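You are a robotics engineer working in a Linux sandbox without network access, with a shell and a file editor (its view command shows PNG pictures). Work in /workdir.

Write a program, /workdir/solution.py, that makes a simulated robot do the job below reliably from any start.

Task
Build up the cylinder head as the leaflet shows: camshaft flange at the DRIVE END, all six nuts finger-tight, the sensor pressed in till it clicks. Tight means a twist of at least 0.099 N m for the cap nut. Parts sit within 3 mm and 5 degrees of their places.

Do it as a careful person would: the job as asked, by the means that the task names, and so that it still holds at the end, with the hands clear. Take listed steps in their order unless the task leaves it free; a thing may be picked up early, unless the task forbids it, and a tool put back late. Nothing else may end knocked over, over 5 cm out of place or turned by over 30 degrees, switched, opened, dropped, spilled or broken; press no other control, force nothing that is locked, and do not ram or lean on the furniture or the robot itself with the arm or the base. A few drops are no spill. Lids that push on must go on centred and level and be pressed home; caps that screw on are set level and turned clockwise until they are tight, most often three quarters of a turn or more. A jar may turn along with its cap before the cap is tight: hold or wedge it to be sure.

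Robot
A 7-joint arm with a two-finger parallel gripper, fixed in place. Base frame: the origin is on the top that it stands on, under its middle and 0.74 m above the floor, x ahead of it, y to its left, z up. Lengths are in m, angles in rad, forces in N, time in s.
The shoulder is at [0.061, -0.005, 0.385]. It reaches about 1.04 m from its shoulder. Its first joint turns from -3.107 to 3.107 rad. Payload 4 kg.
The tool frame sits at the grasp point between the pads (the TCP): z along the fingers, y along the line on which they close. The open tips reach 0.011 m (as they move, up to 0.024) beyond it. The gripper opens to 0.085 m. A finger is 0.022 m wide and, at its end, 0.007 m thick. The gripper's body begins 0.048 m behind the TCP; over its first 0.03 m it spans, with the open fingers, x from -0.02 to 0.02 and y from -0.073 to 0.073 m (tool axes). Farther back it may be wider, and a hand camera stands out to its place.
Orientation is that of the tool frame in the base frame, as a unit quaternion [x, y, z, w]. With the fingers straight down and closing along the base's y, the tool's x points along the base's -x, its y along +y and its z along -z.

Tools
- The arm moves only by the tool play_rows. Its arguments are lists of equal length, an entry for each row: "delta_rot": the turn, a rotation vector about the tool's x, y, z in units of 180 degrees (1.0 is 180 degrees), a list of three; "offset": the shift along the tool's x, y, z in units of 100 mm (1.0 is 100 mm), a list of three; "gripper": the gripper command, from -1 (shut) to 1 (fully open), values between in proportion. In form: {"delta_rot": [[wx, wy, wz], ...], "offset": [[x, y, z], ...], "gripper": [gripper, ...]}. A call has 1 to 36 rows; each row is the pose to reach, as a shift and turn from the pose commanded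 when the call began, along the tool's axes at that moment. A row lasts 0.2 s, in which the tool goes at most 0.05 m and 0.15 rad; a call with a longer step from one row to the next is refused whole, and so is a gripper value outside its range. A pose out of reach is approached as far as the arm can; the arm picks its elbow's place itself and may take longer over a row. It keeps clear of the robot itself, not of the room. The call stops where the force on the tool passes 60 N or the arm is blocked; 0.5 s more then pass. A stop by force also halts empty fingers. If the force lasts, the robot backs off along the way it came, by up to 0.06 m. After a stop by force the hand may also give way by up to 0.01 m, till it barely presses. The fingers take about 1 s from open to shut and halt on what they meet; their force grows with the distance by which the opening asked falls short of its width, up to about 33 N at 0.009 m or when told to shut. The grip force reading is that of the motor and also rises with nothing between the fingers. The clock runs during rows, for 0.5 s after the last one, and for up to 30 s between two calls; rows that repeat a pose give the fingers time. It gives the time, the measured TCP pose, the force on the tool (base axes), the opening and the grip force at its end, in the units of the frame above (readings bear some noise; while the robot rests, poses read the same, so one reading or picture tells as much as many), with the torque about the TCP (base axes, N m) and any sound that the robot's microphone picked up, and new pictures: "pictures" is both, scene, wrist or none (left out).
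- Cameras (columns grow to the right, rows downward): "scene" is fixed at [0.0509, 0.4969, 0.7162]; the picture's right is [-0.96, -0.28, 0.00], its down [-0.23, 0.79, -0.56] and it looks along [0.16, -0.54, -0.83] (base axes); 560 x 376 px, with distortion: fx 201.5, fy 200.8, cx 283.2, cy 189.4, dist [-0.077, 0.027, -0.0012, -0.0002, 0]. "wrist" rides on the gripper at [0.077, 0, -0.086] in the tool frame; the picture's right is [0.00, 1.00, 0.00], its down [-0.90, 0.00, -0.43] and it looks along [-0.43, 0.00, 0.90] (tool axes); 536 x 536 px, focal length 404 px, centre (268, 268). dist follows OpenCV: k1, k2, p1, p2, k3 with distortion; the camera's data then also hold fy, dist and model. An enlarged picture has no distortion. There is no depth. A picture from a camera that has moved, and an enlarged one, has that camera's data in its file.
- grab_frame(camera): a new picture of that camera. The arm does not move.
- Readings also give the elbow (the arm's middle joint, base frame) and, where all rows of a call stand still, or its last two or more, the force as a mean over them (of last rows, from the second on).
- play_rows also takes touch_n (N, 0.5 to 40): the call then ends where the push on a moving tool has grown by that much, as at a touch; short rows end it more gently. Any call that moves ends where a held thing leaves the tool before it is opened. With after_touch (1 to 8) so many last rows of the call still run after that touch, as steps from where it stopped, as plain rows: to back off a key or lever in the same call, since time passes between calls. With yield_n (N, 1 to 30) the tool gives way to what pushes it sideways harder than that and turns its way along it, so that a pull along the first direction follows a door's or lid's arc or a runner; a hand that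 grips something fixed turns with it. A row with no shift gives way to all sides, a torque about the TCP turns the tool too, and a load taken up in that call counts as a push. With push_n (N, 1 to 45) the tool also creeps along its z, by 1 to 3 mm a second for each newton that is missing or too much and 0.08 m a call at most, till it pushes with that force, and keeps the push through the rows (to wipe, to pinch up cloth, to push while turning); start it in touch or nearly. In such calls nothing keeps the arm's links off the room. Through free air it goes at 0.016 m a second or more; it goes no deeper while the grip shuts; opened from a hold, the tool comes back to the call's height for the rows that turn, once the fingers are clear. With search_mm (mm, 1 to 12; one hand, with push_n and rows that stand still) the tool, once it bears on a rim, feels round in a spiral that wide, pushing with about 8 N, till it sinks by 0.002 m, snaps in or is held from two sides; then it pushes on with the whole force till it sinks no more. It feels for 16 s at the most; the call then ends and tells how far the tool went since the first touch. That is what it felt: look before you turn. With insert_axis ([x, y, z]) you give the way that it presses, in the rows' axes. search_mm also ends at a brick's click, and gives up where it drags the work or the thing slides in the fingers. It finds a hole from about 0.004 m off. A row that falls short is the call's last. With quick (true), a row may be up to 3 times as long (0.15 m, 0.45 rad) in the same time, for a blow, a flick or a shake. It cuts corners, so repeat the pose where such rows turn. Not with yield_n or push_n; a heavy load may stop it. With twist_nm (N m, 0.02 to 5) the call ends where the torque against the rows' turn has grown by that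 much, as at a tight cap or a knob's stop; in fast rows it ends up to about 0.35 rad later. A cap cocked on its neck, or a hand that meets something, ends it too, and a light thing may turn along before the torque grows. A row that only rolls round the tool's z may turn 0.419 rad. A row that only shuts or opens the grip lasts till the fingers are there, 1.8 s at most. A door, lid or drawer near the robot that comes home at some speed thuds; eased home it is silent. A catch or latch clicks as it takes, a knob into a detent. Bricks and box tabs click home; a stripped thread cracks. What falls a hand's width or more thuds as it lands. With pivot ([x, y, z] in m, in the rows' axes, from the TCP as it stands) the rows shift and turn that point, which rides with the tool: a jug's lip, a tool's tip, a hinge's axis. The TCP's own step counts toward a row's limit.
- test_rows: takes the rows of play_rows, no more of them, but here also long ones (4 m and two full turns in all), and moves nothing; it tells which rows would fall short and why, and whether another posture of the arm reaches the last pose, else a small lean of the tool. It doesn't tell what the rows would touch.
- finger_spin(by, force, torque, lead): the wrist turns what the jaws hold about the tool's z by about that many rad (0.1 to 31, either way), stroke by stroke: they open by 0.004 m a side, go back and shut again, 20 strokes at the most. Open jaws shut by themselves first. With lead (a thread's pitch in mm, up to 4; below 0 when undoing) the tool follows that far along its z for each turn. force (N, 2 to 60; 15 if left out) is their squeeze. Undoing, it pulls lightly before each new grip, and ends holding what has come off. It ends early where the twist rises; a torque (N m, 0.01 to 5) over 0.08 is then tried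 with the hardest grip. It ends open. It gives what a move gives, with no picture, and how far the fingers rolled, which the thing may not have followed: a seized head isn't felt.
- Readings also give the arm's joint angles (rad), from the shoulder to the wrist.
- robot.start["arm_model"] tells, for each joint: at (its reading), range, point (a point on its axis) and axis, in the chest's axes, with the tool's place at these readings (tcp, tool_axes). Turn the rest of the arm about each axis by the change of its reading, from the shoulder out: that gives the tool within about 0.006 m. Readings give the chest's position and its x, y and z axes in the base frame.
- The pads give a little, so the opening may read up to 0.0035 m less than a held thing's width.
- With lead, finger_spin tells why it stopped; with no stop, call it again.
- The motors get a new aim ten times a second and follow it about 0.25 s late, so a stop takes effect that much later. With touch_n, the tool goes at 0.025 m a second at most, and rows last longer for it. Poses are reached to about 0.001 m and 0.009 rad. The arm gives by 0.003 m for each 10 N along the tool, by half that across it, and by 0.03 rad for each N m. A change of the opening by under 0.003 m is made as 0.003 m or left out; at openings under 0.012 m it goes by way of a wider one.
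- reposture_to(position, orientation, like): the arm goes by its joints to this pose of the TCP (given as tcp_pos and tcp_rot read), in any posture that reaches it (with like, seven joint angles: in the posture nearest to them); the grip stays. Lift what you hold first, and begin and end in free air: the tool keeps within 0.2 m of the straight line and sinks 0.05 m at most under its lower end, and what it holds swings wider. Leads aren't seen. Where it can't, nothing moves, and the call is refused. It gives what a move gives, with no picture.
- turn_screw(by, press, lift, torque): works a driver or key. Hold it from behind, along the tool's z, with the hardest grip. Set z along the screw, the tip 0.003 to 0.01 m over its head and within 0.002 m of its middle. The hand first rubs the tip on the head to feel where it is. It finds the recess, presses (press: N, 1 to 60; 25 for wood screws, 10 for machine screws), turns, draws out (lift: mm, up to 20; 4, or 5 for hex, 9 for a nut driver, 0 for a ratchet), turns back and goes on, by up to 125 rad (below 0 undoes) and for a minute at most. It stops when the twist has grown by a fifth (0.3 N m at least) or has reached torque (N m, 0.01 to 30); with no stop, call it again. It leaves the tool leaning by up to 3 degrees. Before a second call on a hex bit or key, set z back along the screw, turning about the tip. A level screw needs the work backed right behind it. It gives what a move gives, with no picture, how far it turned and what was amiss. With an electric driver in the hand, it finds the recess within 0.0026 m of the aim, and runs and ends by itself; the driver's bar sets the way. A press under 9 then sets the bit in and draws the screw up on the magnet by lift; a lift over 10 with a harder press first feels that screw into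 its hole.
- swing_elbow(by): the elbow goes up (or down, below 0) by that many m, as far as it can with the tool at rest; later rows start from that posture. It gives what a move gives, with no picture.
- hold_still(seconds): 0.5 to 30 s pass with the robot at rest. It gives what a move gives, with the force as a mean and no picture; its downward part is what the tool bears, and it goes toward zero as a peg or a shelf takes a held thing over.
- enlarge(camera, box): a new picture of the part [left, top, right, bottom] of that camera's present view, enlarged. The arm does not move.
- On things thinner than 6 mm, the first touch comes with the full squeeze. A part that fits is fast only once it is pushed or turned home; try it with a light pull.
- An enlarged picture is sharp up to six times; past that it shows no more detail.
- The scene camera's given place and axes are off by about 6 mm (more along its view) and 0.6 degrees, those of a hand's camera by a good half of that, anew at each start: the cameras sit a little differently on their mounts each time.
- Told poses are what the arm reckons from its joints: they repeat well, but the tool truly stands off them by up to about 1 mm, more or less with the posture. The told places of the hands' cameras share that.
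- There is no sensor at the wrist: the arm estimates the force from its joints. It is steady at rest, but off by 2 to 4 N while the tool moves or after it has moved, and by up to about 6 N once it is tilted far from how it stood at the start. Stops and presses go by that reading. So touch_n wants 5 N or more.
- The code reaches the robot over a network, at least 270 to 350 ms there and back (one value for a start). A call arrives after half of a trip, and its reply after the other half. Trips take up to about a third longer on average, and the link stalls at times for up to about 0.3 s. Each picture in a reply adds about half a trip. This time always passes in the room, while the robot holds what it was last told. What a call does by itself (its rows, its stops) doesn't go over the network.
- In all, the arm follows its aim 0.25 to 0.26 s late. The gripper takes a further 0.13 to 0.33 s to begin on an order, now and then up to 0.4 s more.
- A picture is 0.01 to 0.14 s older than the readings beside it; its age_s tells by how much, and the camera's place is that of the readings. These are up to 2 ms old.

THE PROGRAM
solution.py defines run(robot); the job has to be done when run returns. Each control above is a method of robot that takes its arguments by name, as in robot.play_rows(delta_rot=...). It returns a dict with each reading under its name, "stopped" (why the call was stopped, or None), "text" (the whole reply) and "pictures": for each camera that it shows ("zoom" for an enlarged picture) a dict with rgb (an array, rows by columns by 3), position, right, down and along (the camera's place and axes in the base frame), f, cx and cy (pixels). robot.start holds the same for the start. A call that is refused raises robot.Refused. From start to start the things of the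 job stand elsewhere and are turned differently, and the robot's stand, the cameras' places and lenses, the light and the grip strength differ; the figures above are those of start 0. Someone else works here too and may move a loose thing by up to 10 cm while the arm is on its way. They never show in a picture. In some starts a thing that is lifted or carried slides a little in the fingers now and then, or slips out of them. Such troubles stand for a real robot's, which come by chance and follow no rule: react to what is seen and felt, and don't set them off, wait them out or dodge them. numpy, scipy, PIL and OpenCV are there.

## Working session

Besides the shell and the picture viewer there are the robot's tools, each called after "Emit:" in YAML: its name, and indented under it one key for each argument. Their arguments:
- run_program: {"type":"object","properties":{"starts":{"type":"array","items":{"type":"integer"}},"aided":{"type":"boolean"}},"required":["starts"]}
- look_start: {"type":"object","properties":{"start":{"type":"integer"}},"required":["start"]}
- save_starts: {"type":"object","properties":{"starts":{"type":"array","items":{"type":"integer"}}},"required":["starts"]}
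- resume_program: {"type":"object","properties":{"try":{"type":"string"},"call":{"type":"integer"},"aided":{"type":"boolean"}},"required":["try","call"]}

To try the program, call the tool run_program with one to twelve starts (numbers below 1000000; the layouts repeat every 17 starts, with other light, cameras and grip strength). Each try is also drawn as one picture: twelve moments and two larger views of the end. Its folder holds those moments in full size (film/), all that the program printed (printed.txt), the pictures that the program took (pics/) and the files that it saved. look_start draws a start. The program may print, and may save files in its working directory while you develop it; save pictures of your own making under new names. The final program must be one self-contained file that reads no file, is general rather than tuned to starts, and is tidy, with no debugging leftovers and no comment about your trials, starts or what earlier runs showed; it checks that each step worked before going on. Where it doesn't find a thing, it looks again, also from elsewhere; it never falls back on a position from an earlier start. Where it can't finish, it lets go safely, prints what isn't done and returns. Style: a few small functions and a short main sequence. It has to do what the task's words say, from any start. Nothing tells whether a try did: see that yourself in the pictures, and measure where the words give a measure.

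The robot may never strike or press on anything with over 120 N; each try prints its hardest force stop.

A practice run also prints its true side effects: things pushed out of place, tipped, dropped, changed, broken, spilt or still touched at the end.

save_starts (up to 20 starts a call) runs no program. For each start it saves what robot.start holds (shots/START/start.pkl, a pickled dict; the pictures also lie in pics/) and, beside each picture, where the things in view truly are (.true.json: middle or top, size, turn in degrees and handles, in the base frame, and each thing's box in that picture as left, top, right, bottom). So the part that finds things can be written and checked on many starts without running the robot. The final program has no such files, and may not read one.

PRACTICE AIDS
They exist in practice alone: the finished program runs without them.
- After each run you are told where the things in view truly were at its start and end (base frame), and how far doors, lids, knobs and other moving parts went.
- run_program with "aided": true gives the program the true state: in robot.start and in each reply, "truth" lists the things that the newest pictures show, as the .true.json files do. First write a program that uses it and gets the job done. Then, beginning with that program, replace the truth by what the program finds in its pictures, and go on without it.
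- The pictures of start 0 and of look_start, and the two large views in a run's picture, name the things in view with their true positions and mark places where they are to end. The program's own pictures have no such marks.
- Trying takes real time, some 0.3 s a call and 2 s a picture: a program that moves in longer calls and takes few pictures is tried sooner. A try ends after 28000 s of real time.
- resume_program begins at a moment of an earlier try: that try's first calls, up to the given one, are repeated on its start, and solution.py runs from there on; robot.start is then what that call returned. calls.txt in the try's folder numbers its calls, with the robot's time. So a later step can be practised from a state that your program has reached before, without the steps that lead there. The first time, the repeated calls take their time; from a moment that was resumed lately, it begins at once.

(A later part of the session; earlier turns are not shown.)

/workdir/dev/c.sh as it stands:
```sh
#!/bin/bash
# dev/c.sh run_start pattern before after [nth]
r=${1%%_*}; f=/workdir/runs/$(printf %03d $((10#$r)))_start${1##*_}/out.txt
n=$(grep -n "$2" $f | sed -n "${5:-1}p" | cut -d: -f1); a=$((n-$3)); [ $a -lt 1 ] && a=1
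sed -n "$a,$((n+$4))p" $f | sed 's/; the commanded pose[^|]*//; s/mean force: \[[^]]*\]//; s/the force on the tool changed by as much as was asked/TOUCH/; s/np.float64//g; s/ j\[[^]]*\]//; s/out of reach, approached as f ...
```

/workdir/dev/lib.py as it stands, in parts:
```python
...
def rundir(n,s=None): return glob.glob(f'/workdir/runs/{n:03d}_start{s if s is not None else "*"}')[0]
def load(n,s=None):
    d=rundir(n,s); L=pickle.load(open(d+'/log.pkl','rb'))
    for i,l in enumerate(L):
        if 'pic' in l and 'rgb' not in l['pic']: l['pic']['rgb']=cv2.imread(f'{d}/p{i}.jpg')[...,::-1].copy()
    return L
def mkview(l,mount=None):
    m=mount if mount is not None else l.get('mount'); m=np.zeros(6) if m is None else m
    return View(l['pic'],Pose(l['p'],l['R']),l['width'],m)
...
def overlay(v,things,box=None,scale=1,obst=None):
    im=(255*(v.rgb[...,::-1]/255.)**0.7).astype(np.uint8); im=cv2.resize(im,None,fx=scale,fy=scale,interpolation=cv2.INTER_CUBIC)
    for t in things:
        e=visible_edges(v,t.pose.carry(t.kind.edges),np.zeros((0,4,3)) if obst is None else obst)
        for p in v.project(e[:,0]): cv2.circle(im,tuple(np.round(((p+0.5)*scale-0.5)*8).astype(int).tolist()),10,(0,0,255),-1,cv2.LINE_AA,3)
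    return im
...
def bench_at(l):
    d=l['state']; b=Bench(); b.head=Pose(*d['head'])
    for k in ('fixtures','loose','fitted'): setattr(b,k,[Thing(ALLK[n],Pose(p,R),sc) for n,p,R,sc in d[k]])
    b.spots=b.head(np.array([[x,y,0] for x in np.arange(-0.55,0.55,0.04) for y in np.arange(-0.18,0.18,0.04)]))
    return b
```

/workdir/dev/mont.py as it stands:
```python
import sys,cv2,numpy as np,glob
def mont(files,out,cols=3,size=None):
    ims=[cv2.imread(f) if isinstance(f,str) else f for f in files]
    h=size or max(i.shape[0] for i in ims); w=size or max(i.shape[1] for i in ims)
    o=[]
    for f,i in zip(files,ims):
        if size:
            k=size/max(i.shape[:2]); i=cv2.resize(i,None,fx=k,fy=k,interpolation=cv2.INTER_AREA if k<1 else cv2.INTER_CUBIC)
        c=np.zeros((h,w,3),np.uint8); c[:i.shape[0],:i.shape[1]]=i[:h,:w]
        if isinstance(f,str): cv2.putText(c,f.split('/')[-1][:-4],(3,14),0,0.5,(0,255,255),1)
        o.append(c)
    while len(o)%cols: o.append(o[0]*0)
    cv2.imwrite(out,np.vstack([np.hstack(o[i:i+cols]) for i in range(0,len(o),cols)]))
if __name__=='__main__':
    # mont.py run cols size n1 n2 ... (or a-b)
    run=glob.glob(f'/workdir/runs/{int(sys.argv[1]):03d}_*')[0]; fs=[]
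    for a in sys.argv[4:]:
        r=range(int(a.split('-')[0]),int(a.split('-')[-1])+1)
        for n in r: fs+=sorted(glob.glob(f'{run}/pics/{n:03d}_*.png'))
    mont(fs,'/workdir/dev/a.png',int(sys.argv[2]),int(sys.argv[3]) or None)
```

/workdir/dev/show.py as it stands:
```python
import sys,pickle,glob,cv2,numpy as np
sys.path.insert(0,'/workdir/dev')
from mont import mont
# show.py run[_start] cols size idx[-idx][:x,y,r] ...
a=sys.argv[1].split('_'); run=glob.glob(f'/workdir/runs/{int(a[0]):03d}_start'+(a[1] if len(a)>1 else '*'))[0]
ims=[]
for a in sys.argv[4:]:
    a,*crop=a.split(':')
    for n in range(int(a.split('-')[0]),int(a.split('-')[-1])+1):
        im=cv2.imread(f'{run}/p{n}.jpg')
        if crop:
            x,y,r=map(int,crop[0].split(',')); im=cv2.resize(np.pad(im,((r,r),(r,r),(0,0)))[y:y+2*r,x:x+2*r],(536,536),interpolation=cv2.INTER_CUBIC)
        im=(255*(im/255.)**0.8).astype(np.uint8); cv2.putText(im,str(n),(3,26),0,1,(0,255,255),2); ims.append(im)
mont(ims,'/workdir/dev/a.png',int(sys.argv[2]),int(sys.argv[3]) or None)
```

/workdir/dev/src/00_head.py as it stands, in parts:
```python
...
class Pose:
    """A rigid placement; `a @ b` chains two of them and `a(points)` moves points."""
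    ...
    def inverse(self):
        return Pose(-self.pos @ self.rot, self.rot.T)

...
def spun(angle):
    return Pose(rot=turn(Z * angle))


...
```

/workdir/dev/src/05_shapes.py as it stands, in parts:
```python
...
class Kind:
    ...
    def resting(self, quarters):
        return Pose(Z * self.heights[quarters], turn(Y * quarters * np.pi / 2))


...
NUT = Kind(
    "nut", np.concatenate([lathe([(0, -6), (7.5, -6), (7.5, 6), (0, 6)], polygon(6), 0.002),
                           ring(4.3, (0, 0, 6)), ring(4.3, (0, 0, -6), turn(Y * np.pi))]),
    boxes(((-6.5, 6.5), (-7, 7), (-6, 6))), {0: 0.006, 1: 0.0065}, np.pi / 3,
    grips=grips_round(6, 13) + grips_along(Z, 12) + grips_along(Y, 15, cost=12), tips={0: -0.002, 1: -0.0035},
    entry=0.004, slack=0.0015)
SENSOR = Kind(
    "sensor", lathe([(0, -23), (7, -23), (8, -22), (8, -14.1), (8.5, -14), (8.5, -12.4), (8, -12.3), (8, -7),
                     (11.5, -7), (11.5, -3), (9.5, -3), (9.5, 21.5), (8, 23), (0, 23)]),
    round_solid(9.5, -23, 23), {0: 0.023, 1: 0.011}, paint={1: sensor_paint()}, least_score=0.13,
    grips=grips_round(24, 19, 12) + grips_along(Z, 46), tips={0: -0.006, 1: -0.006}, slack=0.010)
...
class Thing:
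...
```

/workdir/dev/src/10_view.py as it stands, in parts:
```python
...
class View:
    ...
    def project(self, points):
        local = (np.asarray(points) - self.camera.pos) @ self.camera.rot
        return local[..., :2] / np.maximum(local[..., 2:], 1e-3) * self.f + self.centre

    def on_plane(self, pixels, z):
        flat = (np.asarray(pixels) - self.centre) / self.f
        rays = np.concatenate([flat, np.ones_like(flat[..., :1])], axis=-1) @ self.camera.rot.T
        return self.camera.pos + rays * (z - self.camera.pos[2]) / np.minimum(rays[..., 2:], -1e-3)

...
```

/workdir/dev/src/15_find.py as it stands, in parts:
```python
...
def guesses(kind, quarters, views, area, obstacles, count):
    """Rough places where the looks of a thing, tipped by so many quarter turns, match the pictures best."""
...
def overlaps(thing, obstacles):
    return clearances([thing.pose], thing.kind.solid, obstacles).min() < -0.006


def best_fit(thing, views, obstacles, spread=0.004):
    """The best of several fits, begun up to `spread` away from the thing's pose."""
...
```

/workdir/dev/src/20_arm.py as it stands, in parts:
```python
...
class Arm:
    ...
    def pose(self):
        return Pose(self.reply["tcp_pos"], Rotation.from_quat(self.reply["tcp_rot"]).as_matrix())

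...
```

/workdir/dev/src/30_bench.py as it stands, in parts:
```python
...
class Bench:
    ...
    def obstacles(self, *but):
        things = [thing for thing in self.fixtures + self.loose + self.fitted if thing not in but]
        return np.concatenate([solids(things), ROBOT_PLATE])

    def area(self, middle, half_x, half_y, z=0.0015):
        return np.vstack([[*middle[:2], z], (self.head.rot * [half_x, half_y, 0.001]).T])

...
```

```bash
cd /workdir && grep -n 'met something\|slipped\|Stopped' runs/027_start1/out.txt | cut -c1-80; for k in 2 3 4; do dev/c.sh 27_1 'met something above the nut' 5 0 $k; done; dev/c.sh 27_1 'nut slipped' 0 45 | tail -37 | grep -v 'grip<\|stroke\|torque' | head -24; tail -32 runs/027_start1/out.txt | grep -v 'travel<view' | cut -c1-120 | head -12; python3 dev/show.py 27_1 4 330 47 59 88 89 90 91 5 6
```

```text
109:the tappet slipped out of the fingers; trying again
282:the fingers met something above the nut; trying again
296:the fingers met something above the nut; trying again
310:the fingers met something above the nut; trying again
324:the fingers met something above the nut; trying again
621:the nut slipped out of the fingers; trying again
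939:Stopped: no nut is to be seen. Not fitted: {'nut': 1, 'sensor': 1}
  [221] travel<approach  n6 t485 H[283.0,15.7,86.0] L0 F[2,0,1] w29.2 e3 
  [222] pic 63 look_at
 look nut [(0.52), (0.53)] [ -0.   1.   1.  -0.   0. -46.]
  [223] move<grasp  n1 t487 H[282.8,16.8,72.1] L0 F[2,-1,2] w29.2 e3 
  [224] feel<grasp touch_n=8 n4 t489 H[283.8,16.4,68.0] L0 F[2,0,2] w29.2 e3 stopped in row 2: TOUCH
the fingers met something above the nut; trying again
  [232] travel<approach  n6 t502 H[282.6,15.7,86.6] L0 F[2,0,0] w28.8 e3 
  [233] pic 67 look_at
 look nut [(0.54), (0.54)] [ -1.   0.   1.   0.   0. -33.]
  [234] move<grasp  n1 t504 H[282.8,16.3,72.3] L0 F[2,0,-1] w28.8 e3 
  [235] feel<grasp touch_n=8 n4 t505 H[283.1,16.3,67.9] L0 F[2,-2,0] w28.8 e3 stopped in row 2: TOUCH
the fingers met something above the nut; trying again
  [243] travel<approach  n6 t519 H[282.6,15.6,86.5] L0 F[1,-1,1] w28.8 e2 
  [244] pic 71 look_at
 look nut [(0.53), (0.53)] [ -0.   0.   1.  -0.   0. -41.]
  [245] move<grasp  n1 t521 H[283.9,16.0,73.0] L0 F[1,0,2] w28.8 e2 
  [246] feel<grasp touch_n=8 n5 t523 H[283.6,15.9,68.0] L0 F[3,-1,0] w28.8 e2 stopped in row 2: TOUCH
the fingers met something above the nut; trying again
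  [496] travel<approach  n16 t1161 H[379.5,-30.3,86.7] L8 F[2,-1,0] w29.2 e6 
  [497] pic 91 look_at
 look nut [(0.55), (0.55)] [ 1. -0.  1.  0.  0. 17.]
  [498] move<grasp  n1 t1163 H[378.8,-31.4,73.6] L8 F[2,-1,0] w29.2 e6 
  [499] feel<grasp touch_n=8 n5 t1166 H[378.7,-31.2,31.9] L8 F[2,0,0] w29.2 e6 
  [501] travel<carry  n23 t1173 H[-188.8,24.2,213.6] L8 F[4,0,0] w12.8 e1 
  [502] pic 92 insert
 held nut 0.68 [-0.4 -0.  -0.3  0.9 -2.3 -0.3]
  [503] move<insert  n1 t1174 H[-188.7,24.0,200.6] L8 F[2,-1,0] w12.8 e1 
  [504] feel<insert touch_n=6 n2 t1176 H[-188.8,23.3,189.7] L8 F[2,0,1] w12.8 e1 stopped in row 2: TOUCH
 left -0.1
  [507] move<let_go  n2 t1180 H[-189.6,24.0,244.1] L8 F[3,0,0] w23.2 e1 
  [508] pic 93 inspect
 seated nut 0.61 7.0 0.66 [ 0.  -0.1 -0.  -8.5  7.  54.5]
  [509] travel<run_nut_down  n15 t1185 H[-181.0,21.6,214.0] L20 F[2,1,1] w23.2 e-1 
  [510] move<run_nut_down  n1 t1186 H[-180.5,22.2,184.6] L20 F[1,0,0] w23.2 e-1 
  [515] move<run_nut_down  n1 t1199 H[-180.1,21.5,183.6] L20 F[2,-1,0] w22.0 e-1 
  [520] move<run_nut_down  n1 t1211 H[-180.6,21.4,184.3] L20 F[1,-1,1] w22.0 e-1 
  [731] pic 108 view_from_above
  [733] pic 109 view_from_above
  [735] pic 110 view_from_above
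  [737] pic 111 view_from_above
  [739] pic 112 view_from_above
  [741] pic 113 view_from_above
  [743] pic 114 view_from_above
  [745] pic 115 view_from_above
  [747] pic 116 view_from_above
  [749] pic 117 view_from_above
  [751] pic 118 view_from_above
  [753] pic 119 view_from_above
```

View /workdir/dev/a.png

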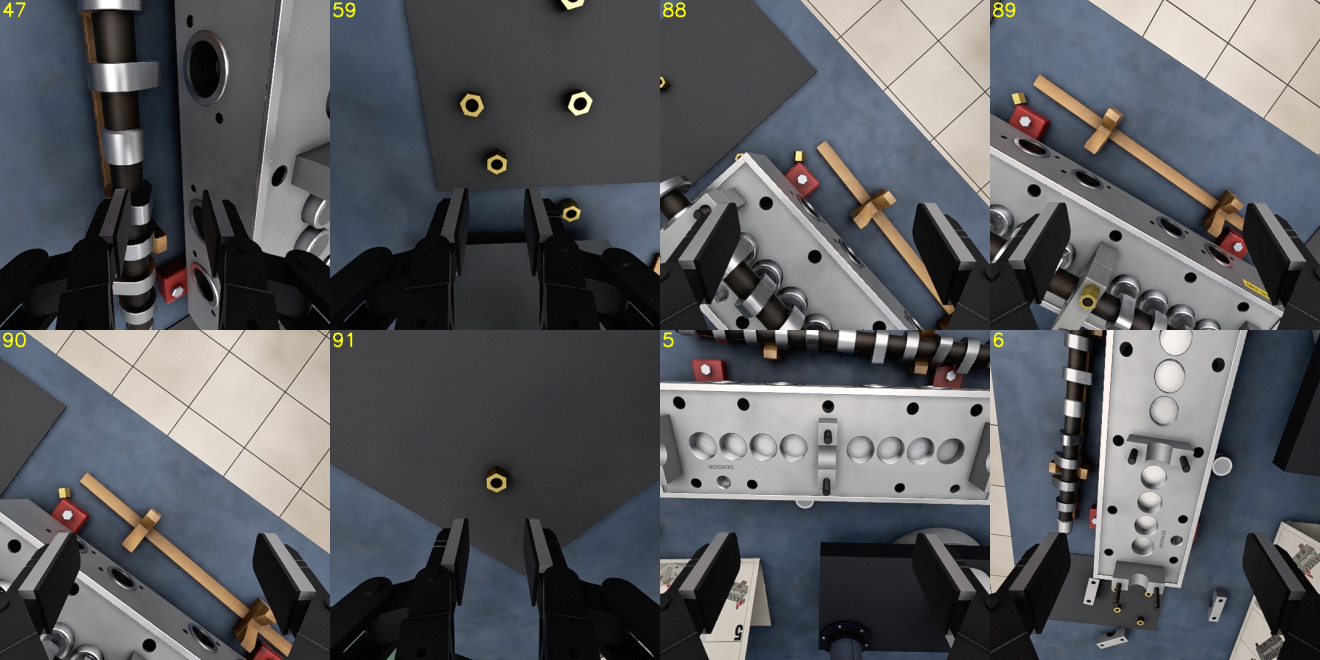

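```bash
cd /workdir && export OMP_NUM_THREADS=1 OPENBLAS_NUM_THREADS=1; for s in 0 5 12 16 3; do echo "== $s"; W=110 dev/c.sh 27_$s 'plan sensor' 0 28 | grep -v 'pic \|view_from\|raise_elb\|File\|^  *[a-z^~]*(\|^    \|fit_part<' | sed 's/stops so far.*//' | head -$([ $s = 12 ] && echo 22 || echo 9); done; cat > /tmp/d.py <<'EOF'
exec(open('/workdir/dev/lib.py').read())
L=load(27,1); b=bench_at(L[90]); V=[mkview(L[i]) for i in (88,89,90)]; H=b.head.inverse()
p=V[2].on_plane(np.array([[(65/330)*536,(163/330)*536]]),0.007)[0]; print(H(p))
near=b.head([0.075,-0.119,0]); area=bench_area=b.area(near,0.18,0.18)
for q in (0,1):
    for g in guesses(NUT,q,V,area,b.obstacles(),5):
        t=best_fit(g,V,b.obstacles(),0); print(q,(H(g.pose.pos)*1000).round(),round(float(g.score),2),(H(t.pose.pos)*1000).round(),round(t.score,2),overlaps(t,b.obstacles()))
for yaw in np.arange(6)*np.pi/6:
    t=best_fit(Thing(NUT,Pose(p*[1,1,0])@spun(yaw)@NUT.resting(1)),V,b.obstacles(),0); print(round(yaw,1),round(t.score,2),(H(t.pose.pos)*1000).round(),end=';')
EOF
python3 /tmp/d.py
```

```text
== 0
 plan sensor q1 c35 w48 False False
  [582] travel<approach  n20 t1511 H[-241.4,13.9,82.2] L45 F[1,-1,-1] w64.3 e18 
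 look sensor [(0.28), (0.16)] [ 0. -1.  1. -0.  0. 32.]
  [585] move<grasp  n1 t1516 H[-242.3,12.0,68.4] L45 F[2,-2,-2] w64.3 e4 
  [586] feel<grasp touch_n=8 n5 t1518 H[-242.4,11.9,28.6] L45 F[1,-1,-1] w64.3 e4 
  [587] grip<grasp  n1 t1520 H[-242.3,12.2,28.8] L45 F[1,-1,-1] w46.7 e4 
  [588] travel<carry  n17 t1524 H[-425.4,-79.6,53.3] L45 F[2,0,-2] w46.7 e3 
  [589] feel<set_aside touch_n=6 n3 t1527 H[-426.3,-79.3,31.9] L45 F[3,-1,-1] w46.7 e3 stopped in row 3: TOUCH
  [590] grip<let_go  n1 t1528 H[-426.2,-79.4,31.8] L45 F[3,0,-1] w58.4 e3 
== 5
 plan sensor q1 c28 w38 False False
  [725] travel<approach  n11 t1775 H[-118.1,-110.8,79.2] L15 F[-1,-1,0] w54.3 e5 
 look sensor [(0.16), (0.23)] [  -0.   -7.   -0.   -0.   -0. -386.]
 plan sensor q1 c28 w19 True False
  [727] travel<approach  n5 t1779 H[-119.9,-120.0,81.8] L30 F[-2,-3,0] w35.6 e5 
 look sensor [(0.24), (0.23)] [ 2.  1.  2. -0.  0.  8.]
  [729] move<grasp  n1 t1781 H[-118.2,-122.2,67.5] L30 F[-2,-3,0] w35.6 e5 
  [730] feel<grasp touch_n=8 n4 t1784 H[-117.4,-122.9,28.3] L30 F[-1,-1,0] w35.6 e5 
  [731] grip<grasp  n1 t1785 H[-117.9,-122.7,28.1] L30 F[-1,-1,0] w22.9 e5 
== 12
 plan sensor q1 c23 w0 True False
  [620] travel<approach  n26 t1520 H[-244.5,25.8,156.8] L34 F[-2,-1,3] w0.0 e12 
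stopped in row 26: the force on the tool passed its limit at 60 N (the readings are from after the stop)
 plan sensor q1 c23 w0 True False
  [623] travel<approach  n7 t1533 H[-243.3,21.5,89.4] L35 F[-2,-1,2] w0.0 e3 
 look sensor [(0.25), (0.18)] [  1.   1.   1.  -0.  -0. -38.]
  [625] feel<shove touch_n=8 n6 t1538 H[-240.9,22.2,35.1] L35 F[0,-1,2] w0.0 e0 
  [626] feel<shove touch_n=12 n7 t1541 H[-243.9,-46.5,35.9] L34 F[-4,-2,2] w0.0 e2 
  [627] move<shove  n2 t1542 H[-244.0,-45.9,91.1] L34 F[-1,-1,0] w0.0 e3 
 plan sensor q1 c15 w19 True False
  [628] travel<approach  n14 t1546 H[-223.0,-98.6,86.2] L45 F[0,-1,2] w34.8 e1 
 look sensor [(0.19)] [-2.  3.  3. -0. -0. 49.]
  [630] move<grasp  n1 t1549 H[-221.1,-95.4,75.0] L45 F[1,-2,3] w34.8 e1 
  [631] feel<grasp touch_n=8 n4 t1551 H[-221.1,-95.4,34.7] L45 F[1,-2,3] w34.8 e1 
  [632] grip<grasp  n1 t1553 H[-221.3,-95.9,35.4] L45 F[2,-2,4] w0.0 e1  | 
  [633] grip<let_go  n1 t1554 H[-221.3,-95.7,35.3] L45 F[2,-2,4] w34.8 e1  | 
  [634] move<let_go  n2 t1556 H[-221.6,-96.1,90.2] L45 F[1,-1,1] w34.8 e1 
the fingers did not close well on the sensor; trying again
== 16
 plan sensor q1 c21 w0 True False
  [617] travel<approach  n18 t1579 H[-243.5,-38.8,90.2] L37 F[0,-1,0] w0.0 e14 
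 look sensor [(0.15), (0.15)] [ -2.  -1.  -0.  -0.  -0. -35.]
  [620] feel<shove touch_n=8 n6 t1586 H[-246.6,-35.3,34.5] L37 F[0,0,2] w0.0 e4 
  [621] feel<shove touch_n=12 n7 t1590 H[-243.3,27.9,34.1] L37 F[1,1,0] w0.0 e3 
  [622] move<shove  n2 t1591 H[-243.1,28.0,89.4] L37 F[0,0,-1] w0.0 e4 
 plan sensor q1 c26 w46 True False
  [623] travel<approach  n8 t1594 H[-235.7,64.5,86.9] L45 F[1,1,2] w62.9 e-1 
 look sensor [(0.14), (0.13)] [ 3. -1. -1. -0. -0.  1.]
== 3
 plan sensor q1 c0 w19 True False
  [638] travel<approach  n18 t1578 H[-362.6,39.0,90.6] L0 F[1,1,0] w35.1 e6 
 look sensor [(0.18), (0.45)] [   6.    4.   -2.    0.    0. -416.]
 plan sensor q1 c0 w46 True False
  [640] travel<approach  n11 t1583 H[-367.4,22.5,86.0] L0 F[0,0,0] w62.4 e2 
 look sensor [(0.44), (0.22)] [ -1.   0.  -2.  -0.  -0. -17.]
  [642] move<grasp  n1 t1586 H[-366.3,23.7,68.4] L0 F[1,0,-1] w62.4 e1 
  [643] feel<grasp touch_n=8 n4 t1588 H[-366.3,23.2,28.9] L0 F[0,2,0] w62.4 e-1 
  [644] grip<grasp  n1 t1590 H[-366.3,23.1,28.9] L0 F[1,1,0] w46.3 e-1 
[ 0.1847 -0.099   0.007 ]
0 [186. -99.   8.] 0.33 [186. -99.   7.] 0.33 False
0 [147. -90.   8.] 0.22 [146. -89.   8.] 0.24 True
0 [147. -74.   8.] 0.18 [147. -75.   9.] 0.24 True
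0 [ -84. -112.    8.] 0.17 [ -83. -113.    8.] 0.25 False
0 [ -93. -111.    8.] 0.16 [ -93. -110.    7.] 0.29 True
1 [ -31. -122.    8.] 0.42 [ -31. -122.    8.] 0.25 True
1 [ -57. -121.    8.] 0.4 [ -57. -120.    8.] 0.25 True
1 [ -18. -124.    8.] 0.39 [ -19. -123.    7.] 0.24 True
1 [ -73. -120.    8.] 0.38 [ -72. -119.    7.] 0.27 True
1 [ -79. -111.    8.] 0.38 [ -80. -110.    5.] 0.28 True
0.0 0.19 [ 184. -101.    7.];0.5 0.61 [187. -99.   6.];1.0 0.6 [186. -99.   6.];1.6 0.16 [ 186. -100.    5.];2.1 0.3 [185. -99.   6.];2.6 0.28 [ 185. -100.    6.];
```

```bash
cd /workdir && export OMP_NUM_THREADS=1 OPENBLAS_NUM_THREADS=1; for s in 0 16 7; do echo "== $s"; W=110 dev/c.sh 27_$s 'plan sensor' 0 28 | grep -v 'pic \|view_from\|raise_elb\|File\|^  *[a-z^~]*(\|^    \|fit_part<' | sed 's/stops so far.*//' | tail -n +$([ $s = 7 ] && echo 1 || echo 10) | head -10; done; cat > /tmp/d.py <<'EOF'
exec(open('/workdir/dev/lib.py').read())
ims=[]
for s in (0,3,5,7,12,16):
    L=load(27,s); txt=open(rundir(27,s)+'/out.txt').read(); txt=txt[txt.index('plan sensor'):]
    import re
    for i in map(int,re.findall(r'pic (\d+) look_at',txt)):
        b=bench_at(L[i]); th=[t for t in b.loose if t.kind is SENSOR][0]; v=mkview(L[i])
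        im=overlay(v,[th],scale=2,obst=b.obstacles(th)); c=(v.project(th.pose.pos)*2).astype(int).clip(130,1072-130)
        im=im[c[1]-130:c[1]+130,c[0]-130:c[0]+130].copy(); cv2.putText(im,f'{s}:{i}',(2,14),0,0.5,(0,255,255),1); ims.append(im)
while len(ims)%5: ims.append(ims[0]*0)
cv2.imwrite('dev/a.png',np.vstack([np.hstack(ims[i:i+5]) for i in range(0,len(ims),5)]))
EOF
python3 /tmp/d.py
```

```text
== 0
  [591] move<let_go  n2 t1529 H[-425.7,-79.2,87.1] L45 F[4,-2,-5] w58.4 e3 
 plan sensor q1 c18 w19 True False
  [592] travel<approach  n15 t1534 H[-438.4,-57.3,89.3] L47 F[1,-1,-1] w35.2 e-14 
 look sensor [(0.4), (0.39)] [  0.   0.  -3.  38. -85. -41.]
  [595] move<grasp  n1 t1539 H[-437.9,-56.0,69.9] L52 F[-2,1,-2] w35.2 e-6 
  [596] feel<grasp touch_n=8 n5 t1541 H[-438.5,-56.0,31.4] L52 F[-1,-2,2] w35.2 e-6 stopped in row 5: TOUCH
the fingers met something above the sensor; trying again
Traceback (most recent call last):
== 16
  [625] move<grasp  n1 t1597 H[-236.6,61.2,69.8] L45 F[0,1,3] w62.9 e-2 
  [626] feel<grasp touch_n=8 n4 t1599 H[-236.3,61.8,30.7] L45 F[2,-1,3] w62.9 e-3 
  [627] grip<grasp  n1 t1601 H[-239.6,58.8,31.7] L45 F[6,-2,4] w24.4 e-2 
  [628] grip<let_go  n1 t1603 H[-239.6,58.8,31.7] L45 F[2,2,0] w62.1 e-2 
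  [629] move<let_go  n2 t1604 H[-236.7,61.0,86.5] L45 F[2,2,0] w62.1 e-1 
the fingers did not close well on the sensor; trying again
Traceback (most recent call last):
== 7
 plan sensor q1 c18 w19 True False
  [631] travel<approach  n36 t1667 H[-311.6,-28.4,119.9] L44 F[0,0,-1] w35.6 e21 
  [632] travel<approach  n3 t1669 H[-330.3,-12.5,88.7] L47 F[0,0,0] w35.6 e22 
 look sensor [(0.14), (0.28)] [   2.  -10.    1.   -0.   -0. -424.]
 plan sensor q1 c14 w19 True False
  [635] travel<approach  n21 t1679 H[-343.7,-14.3,90.3] L30 F[0,0,0] w35.6 e-17 
 look sensor [(0.31), (0.31)] [  0.   2.  -1.  -0.   0. -40.]
  [638] move<grasp  n1 t1684 H[-343.9,-13.9,74.9] L30 F[0,1,0] w35.6 e-5 
  [639] feel<grasp touch_n=8 n5 t1686 H[-342.8,-13.2,34.4] L30 F[1,0,0] w35.6 e-4 
  [640] grip<grasp  n1 t1688 H[-343.1,-14.0,34.8] L30 F[1,-1,-1] w18.8 e-4 
```

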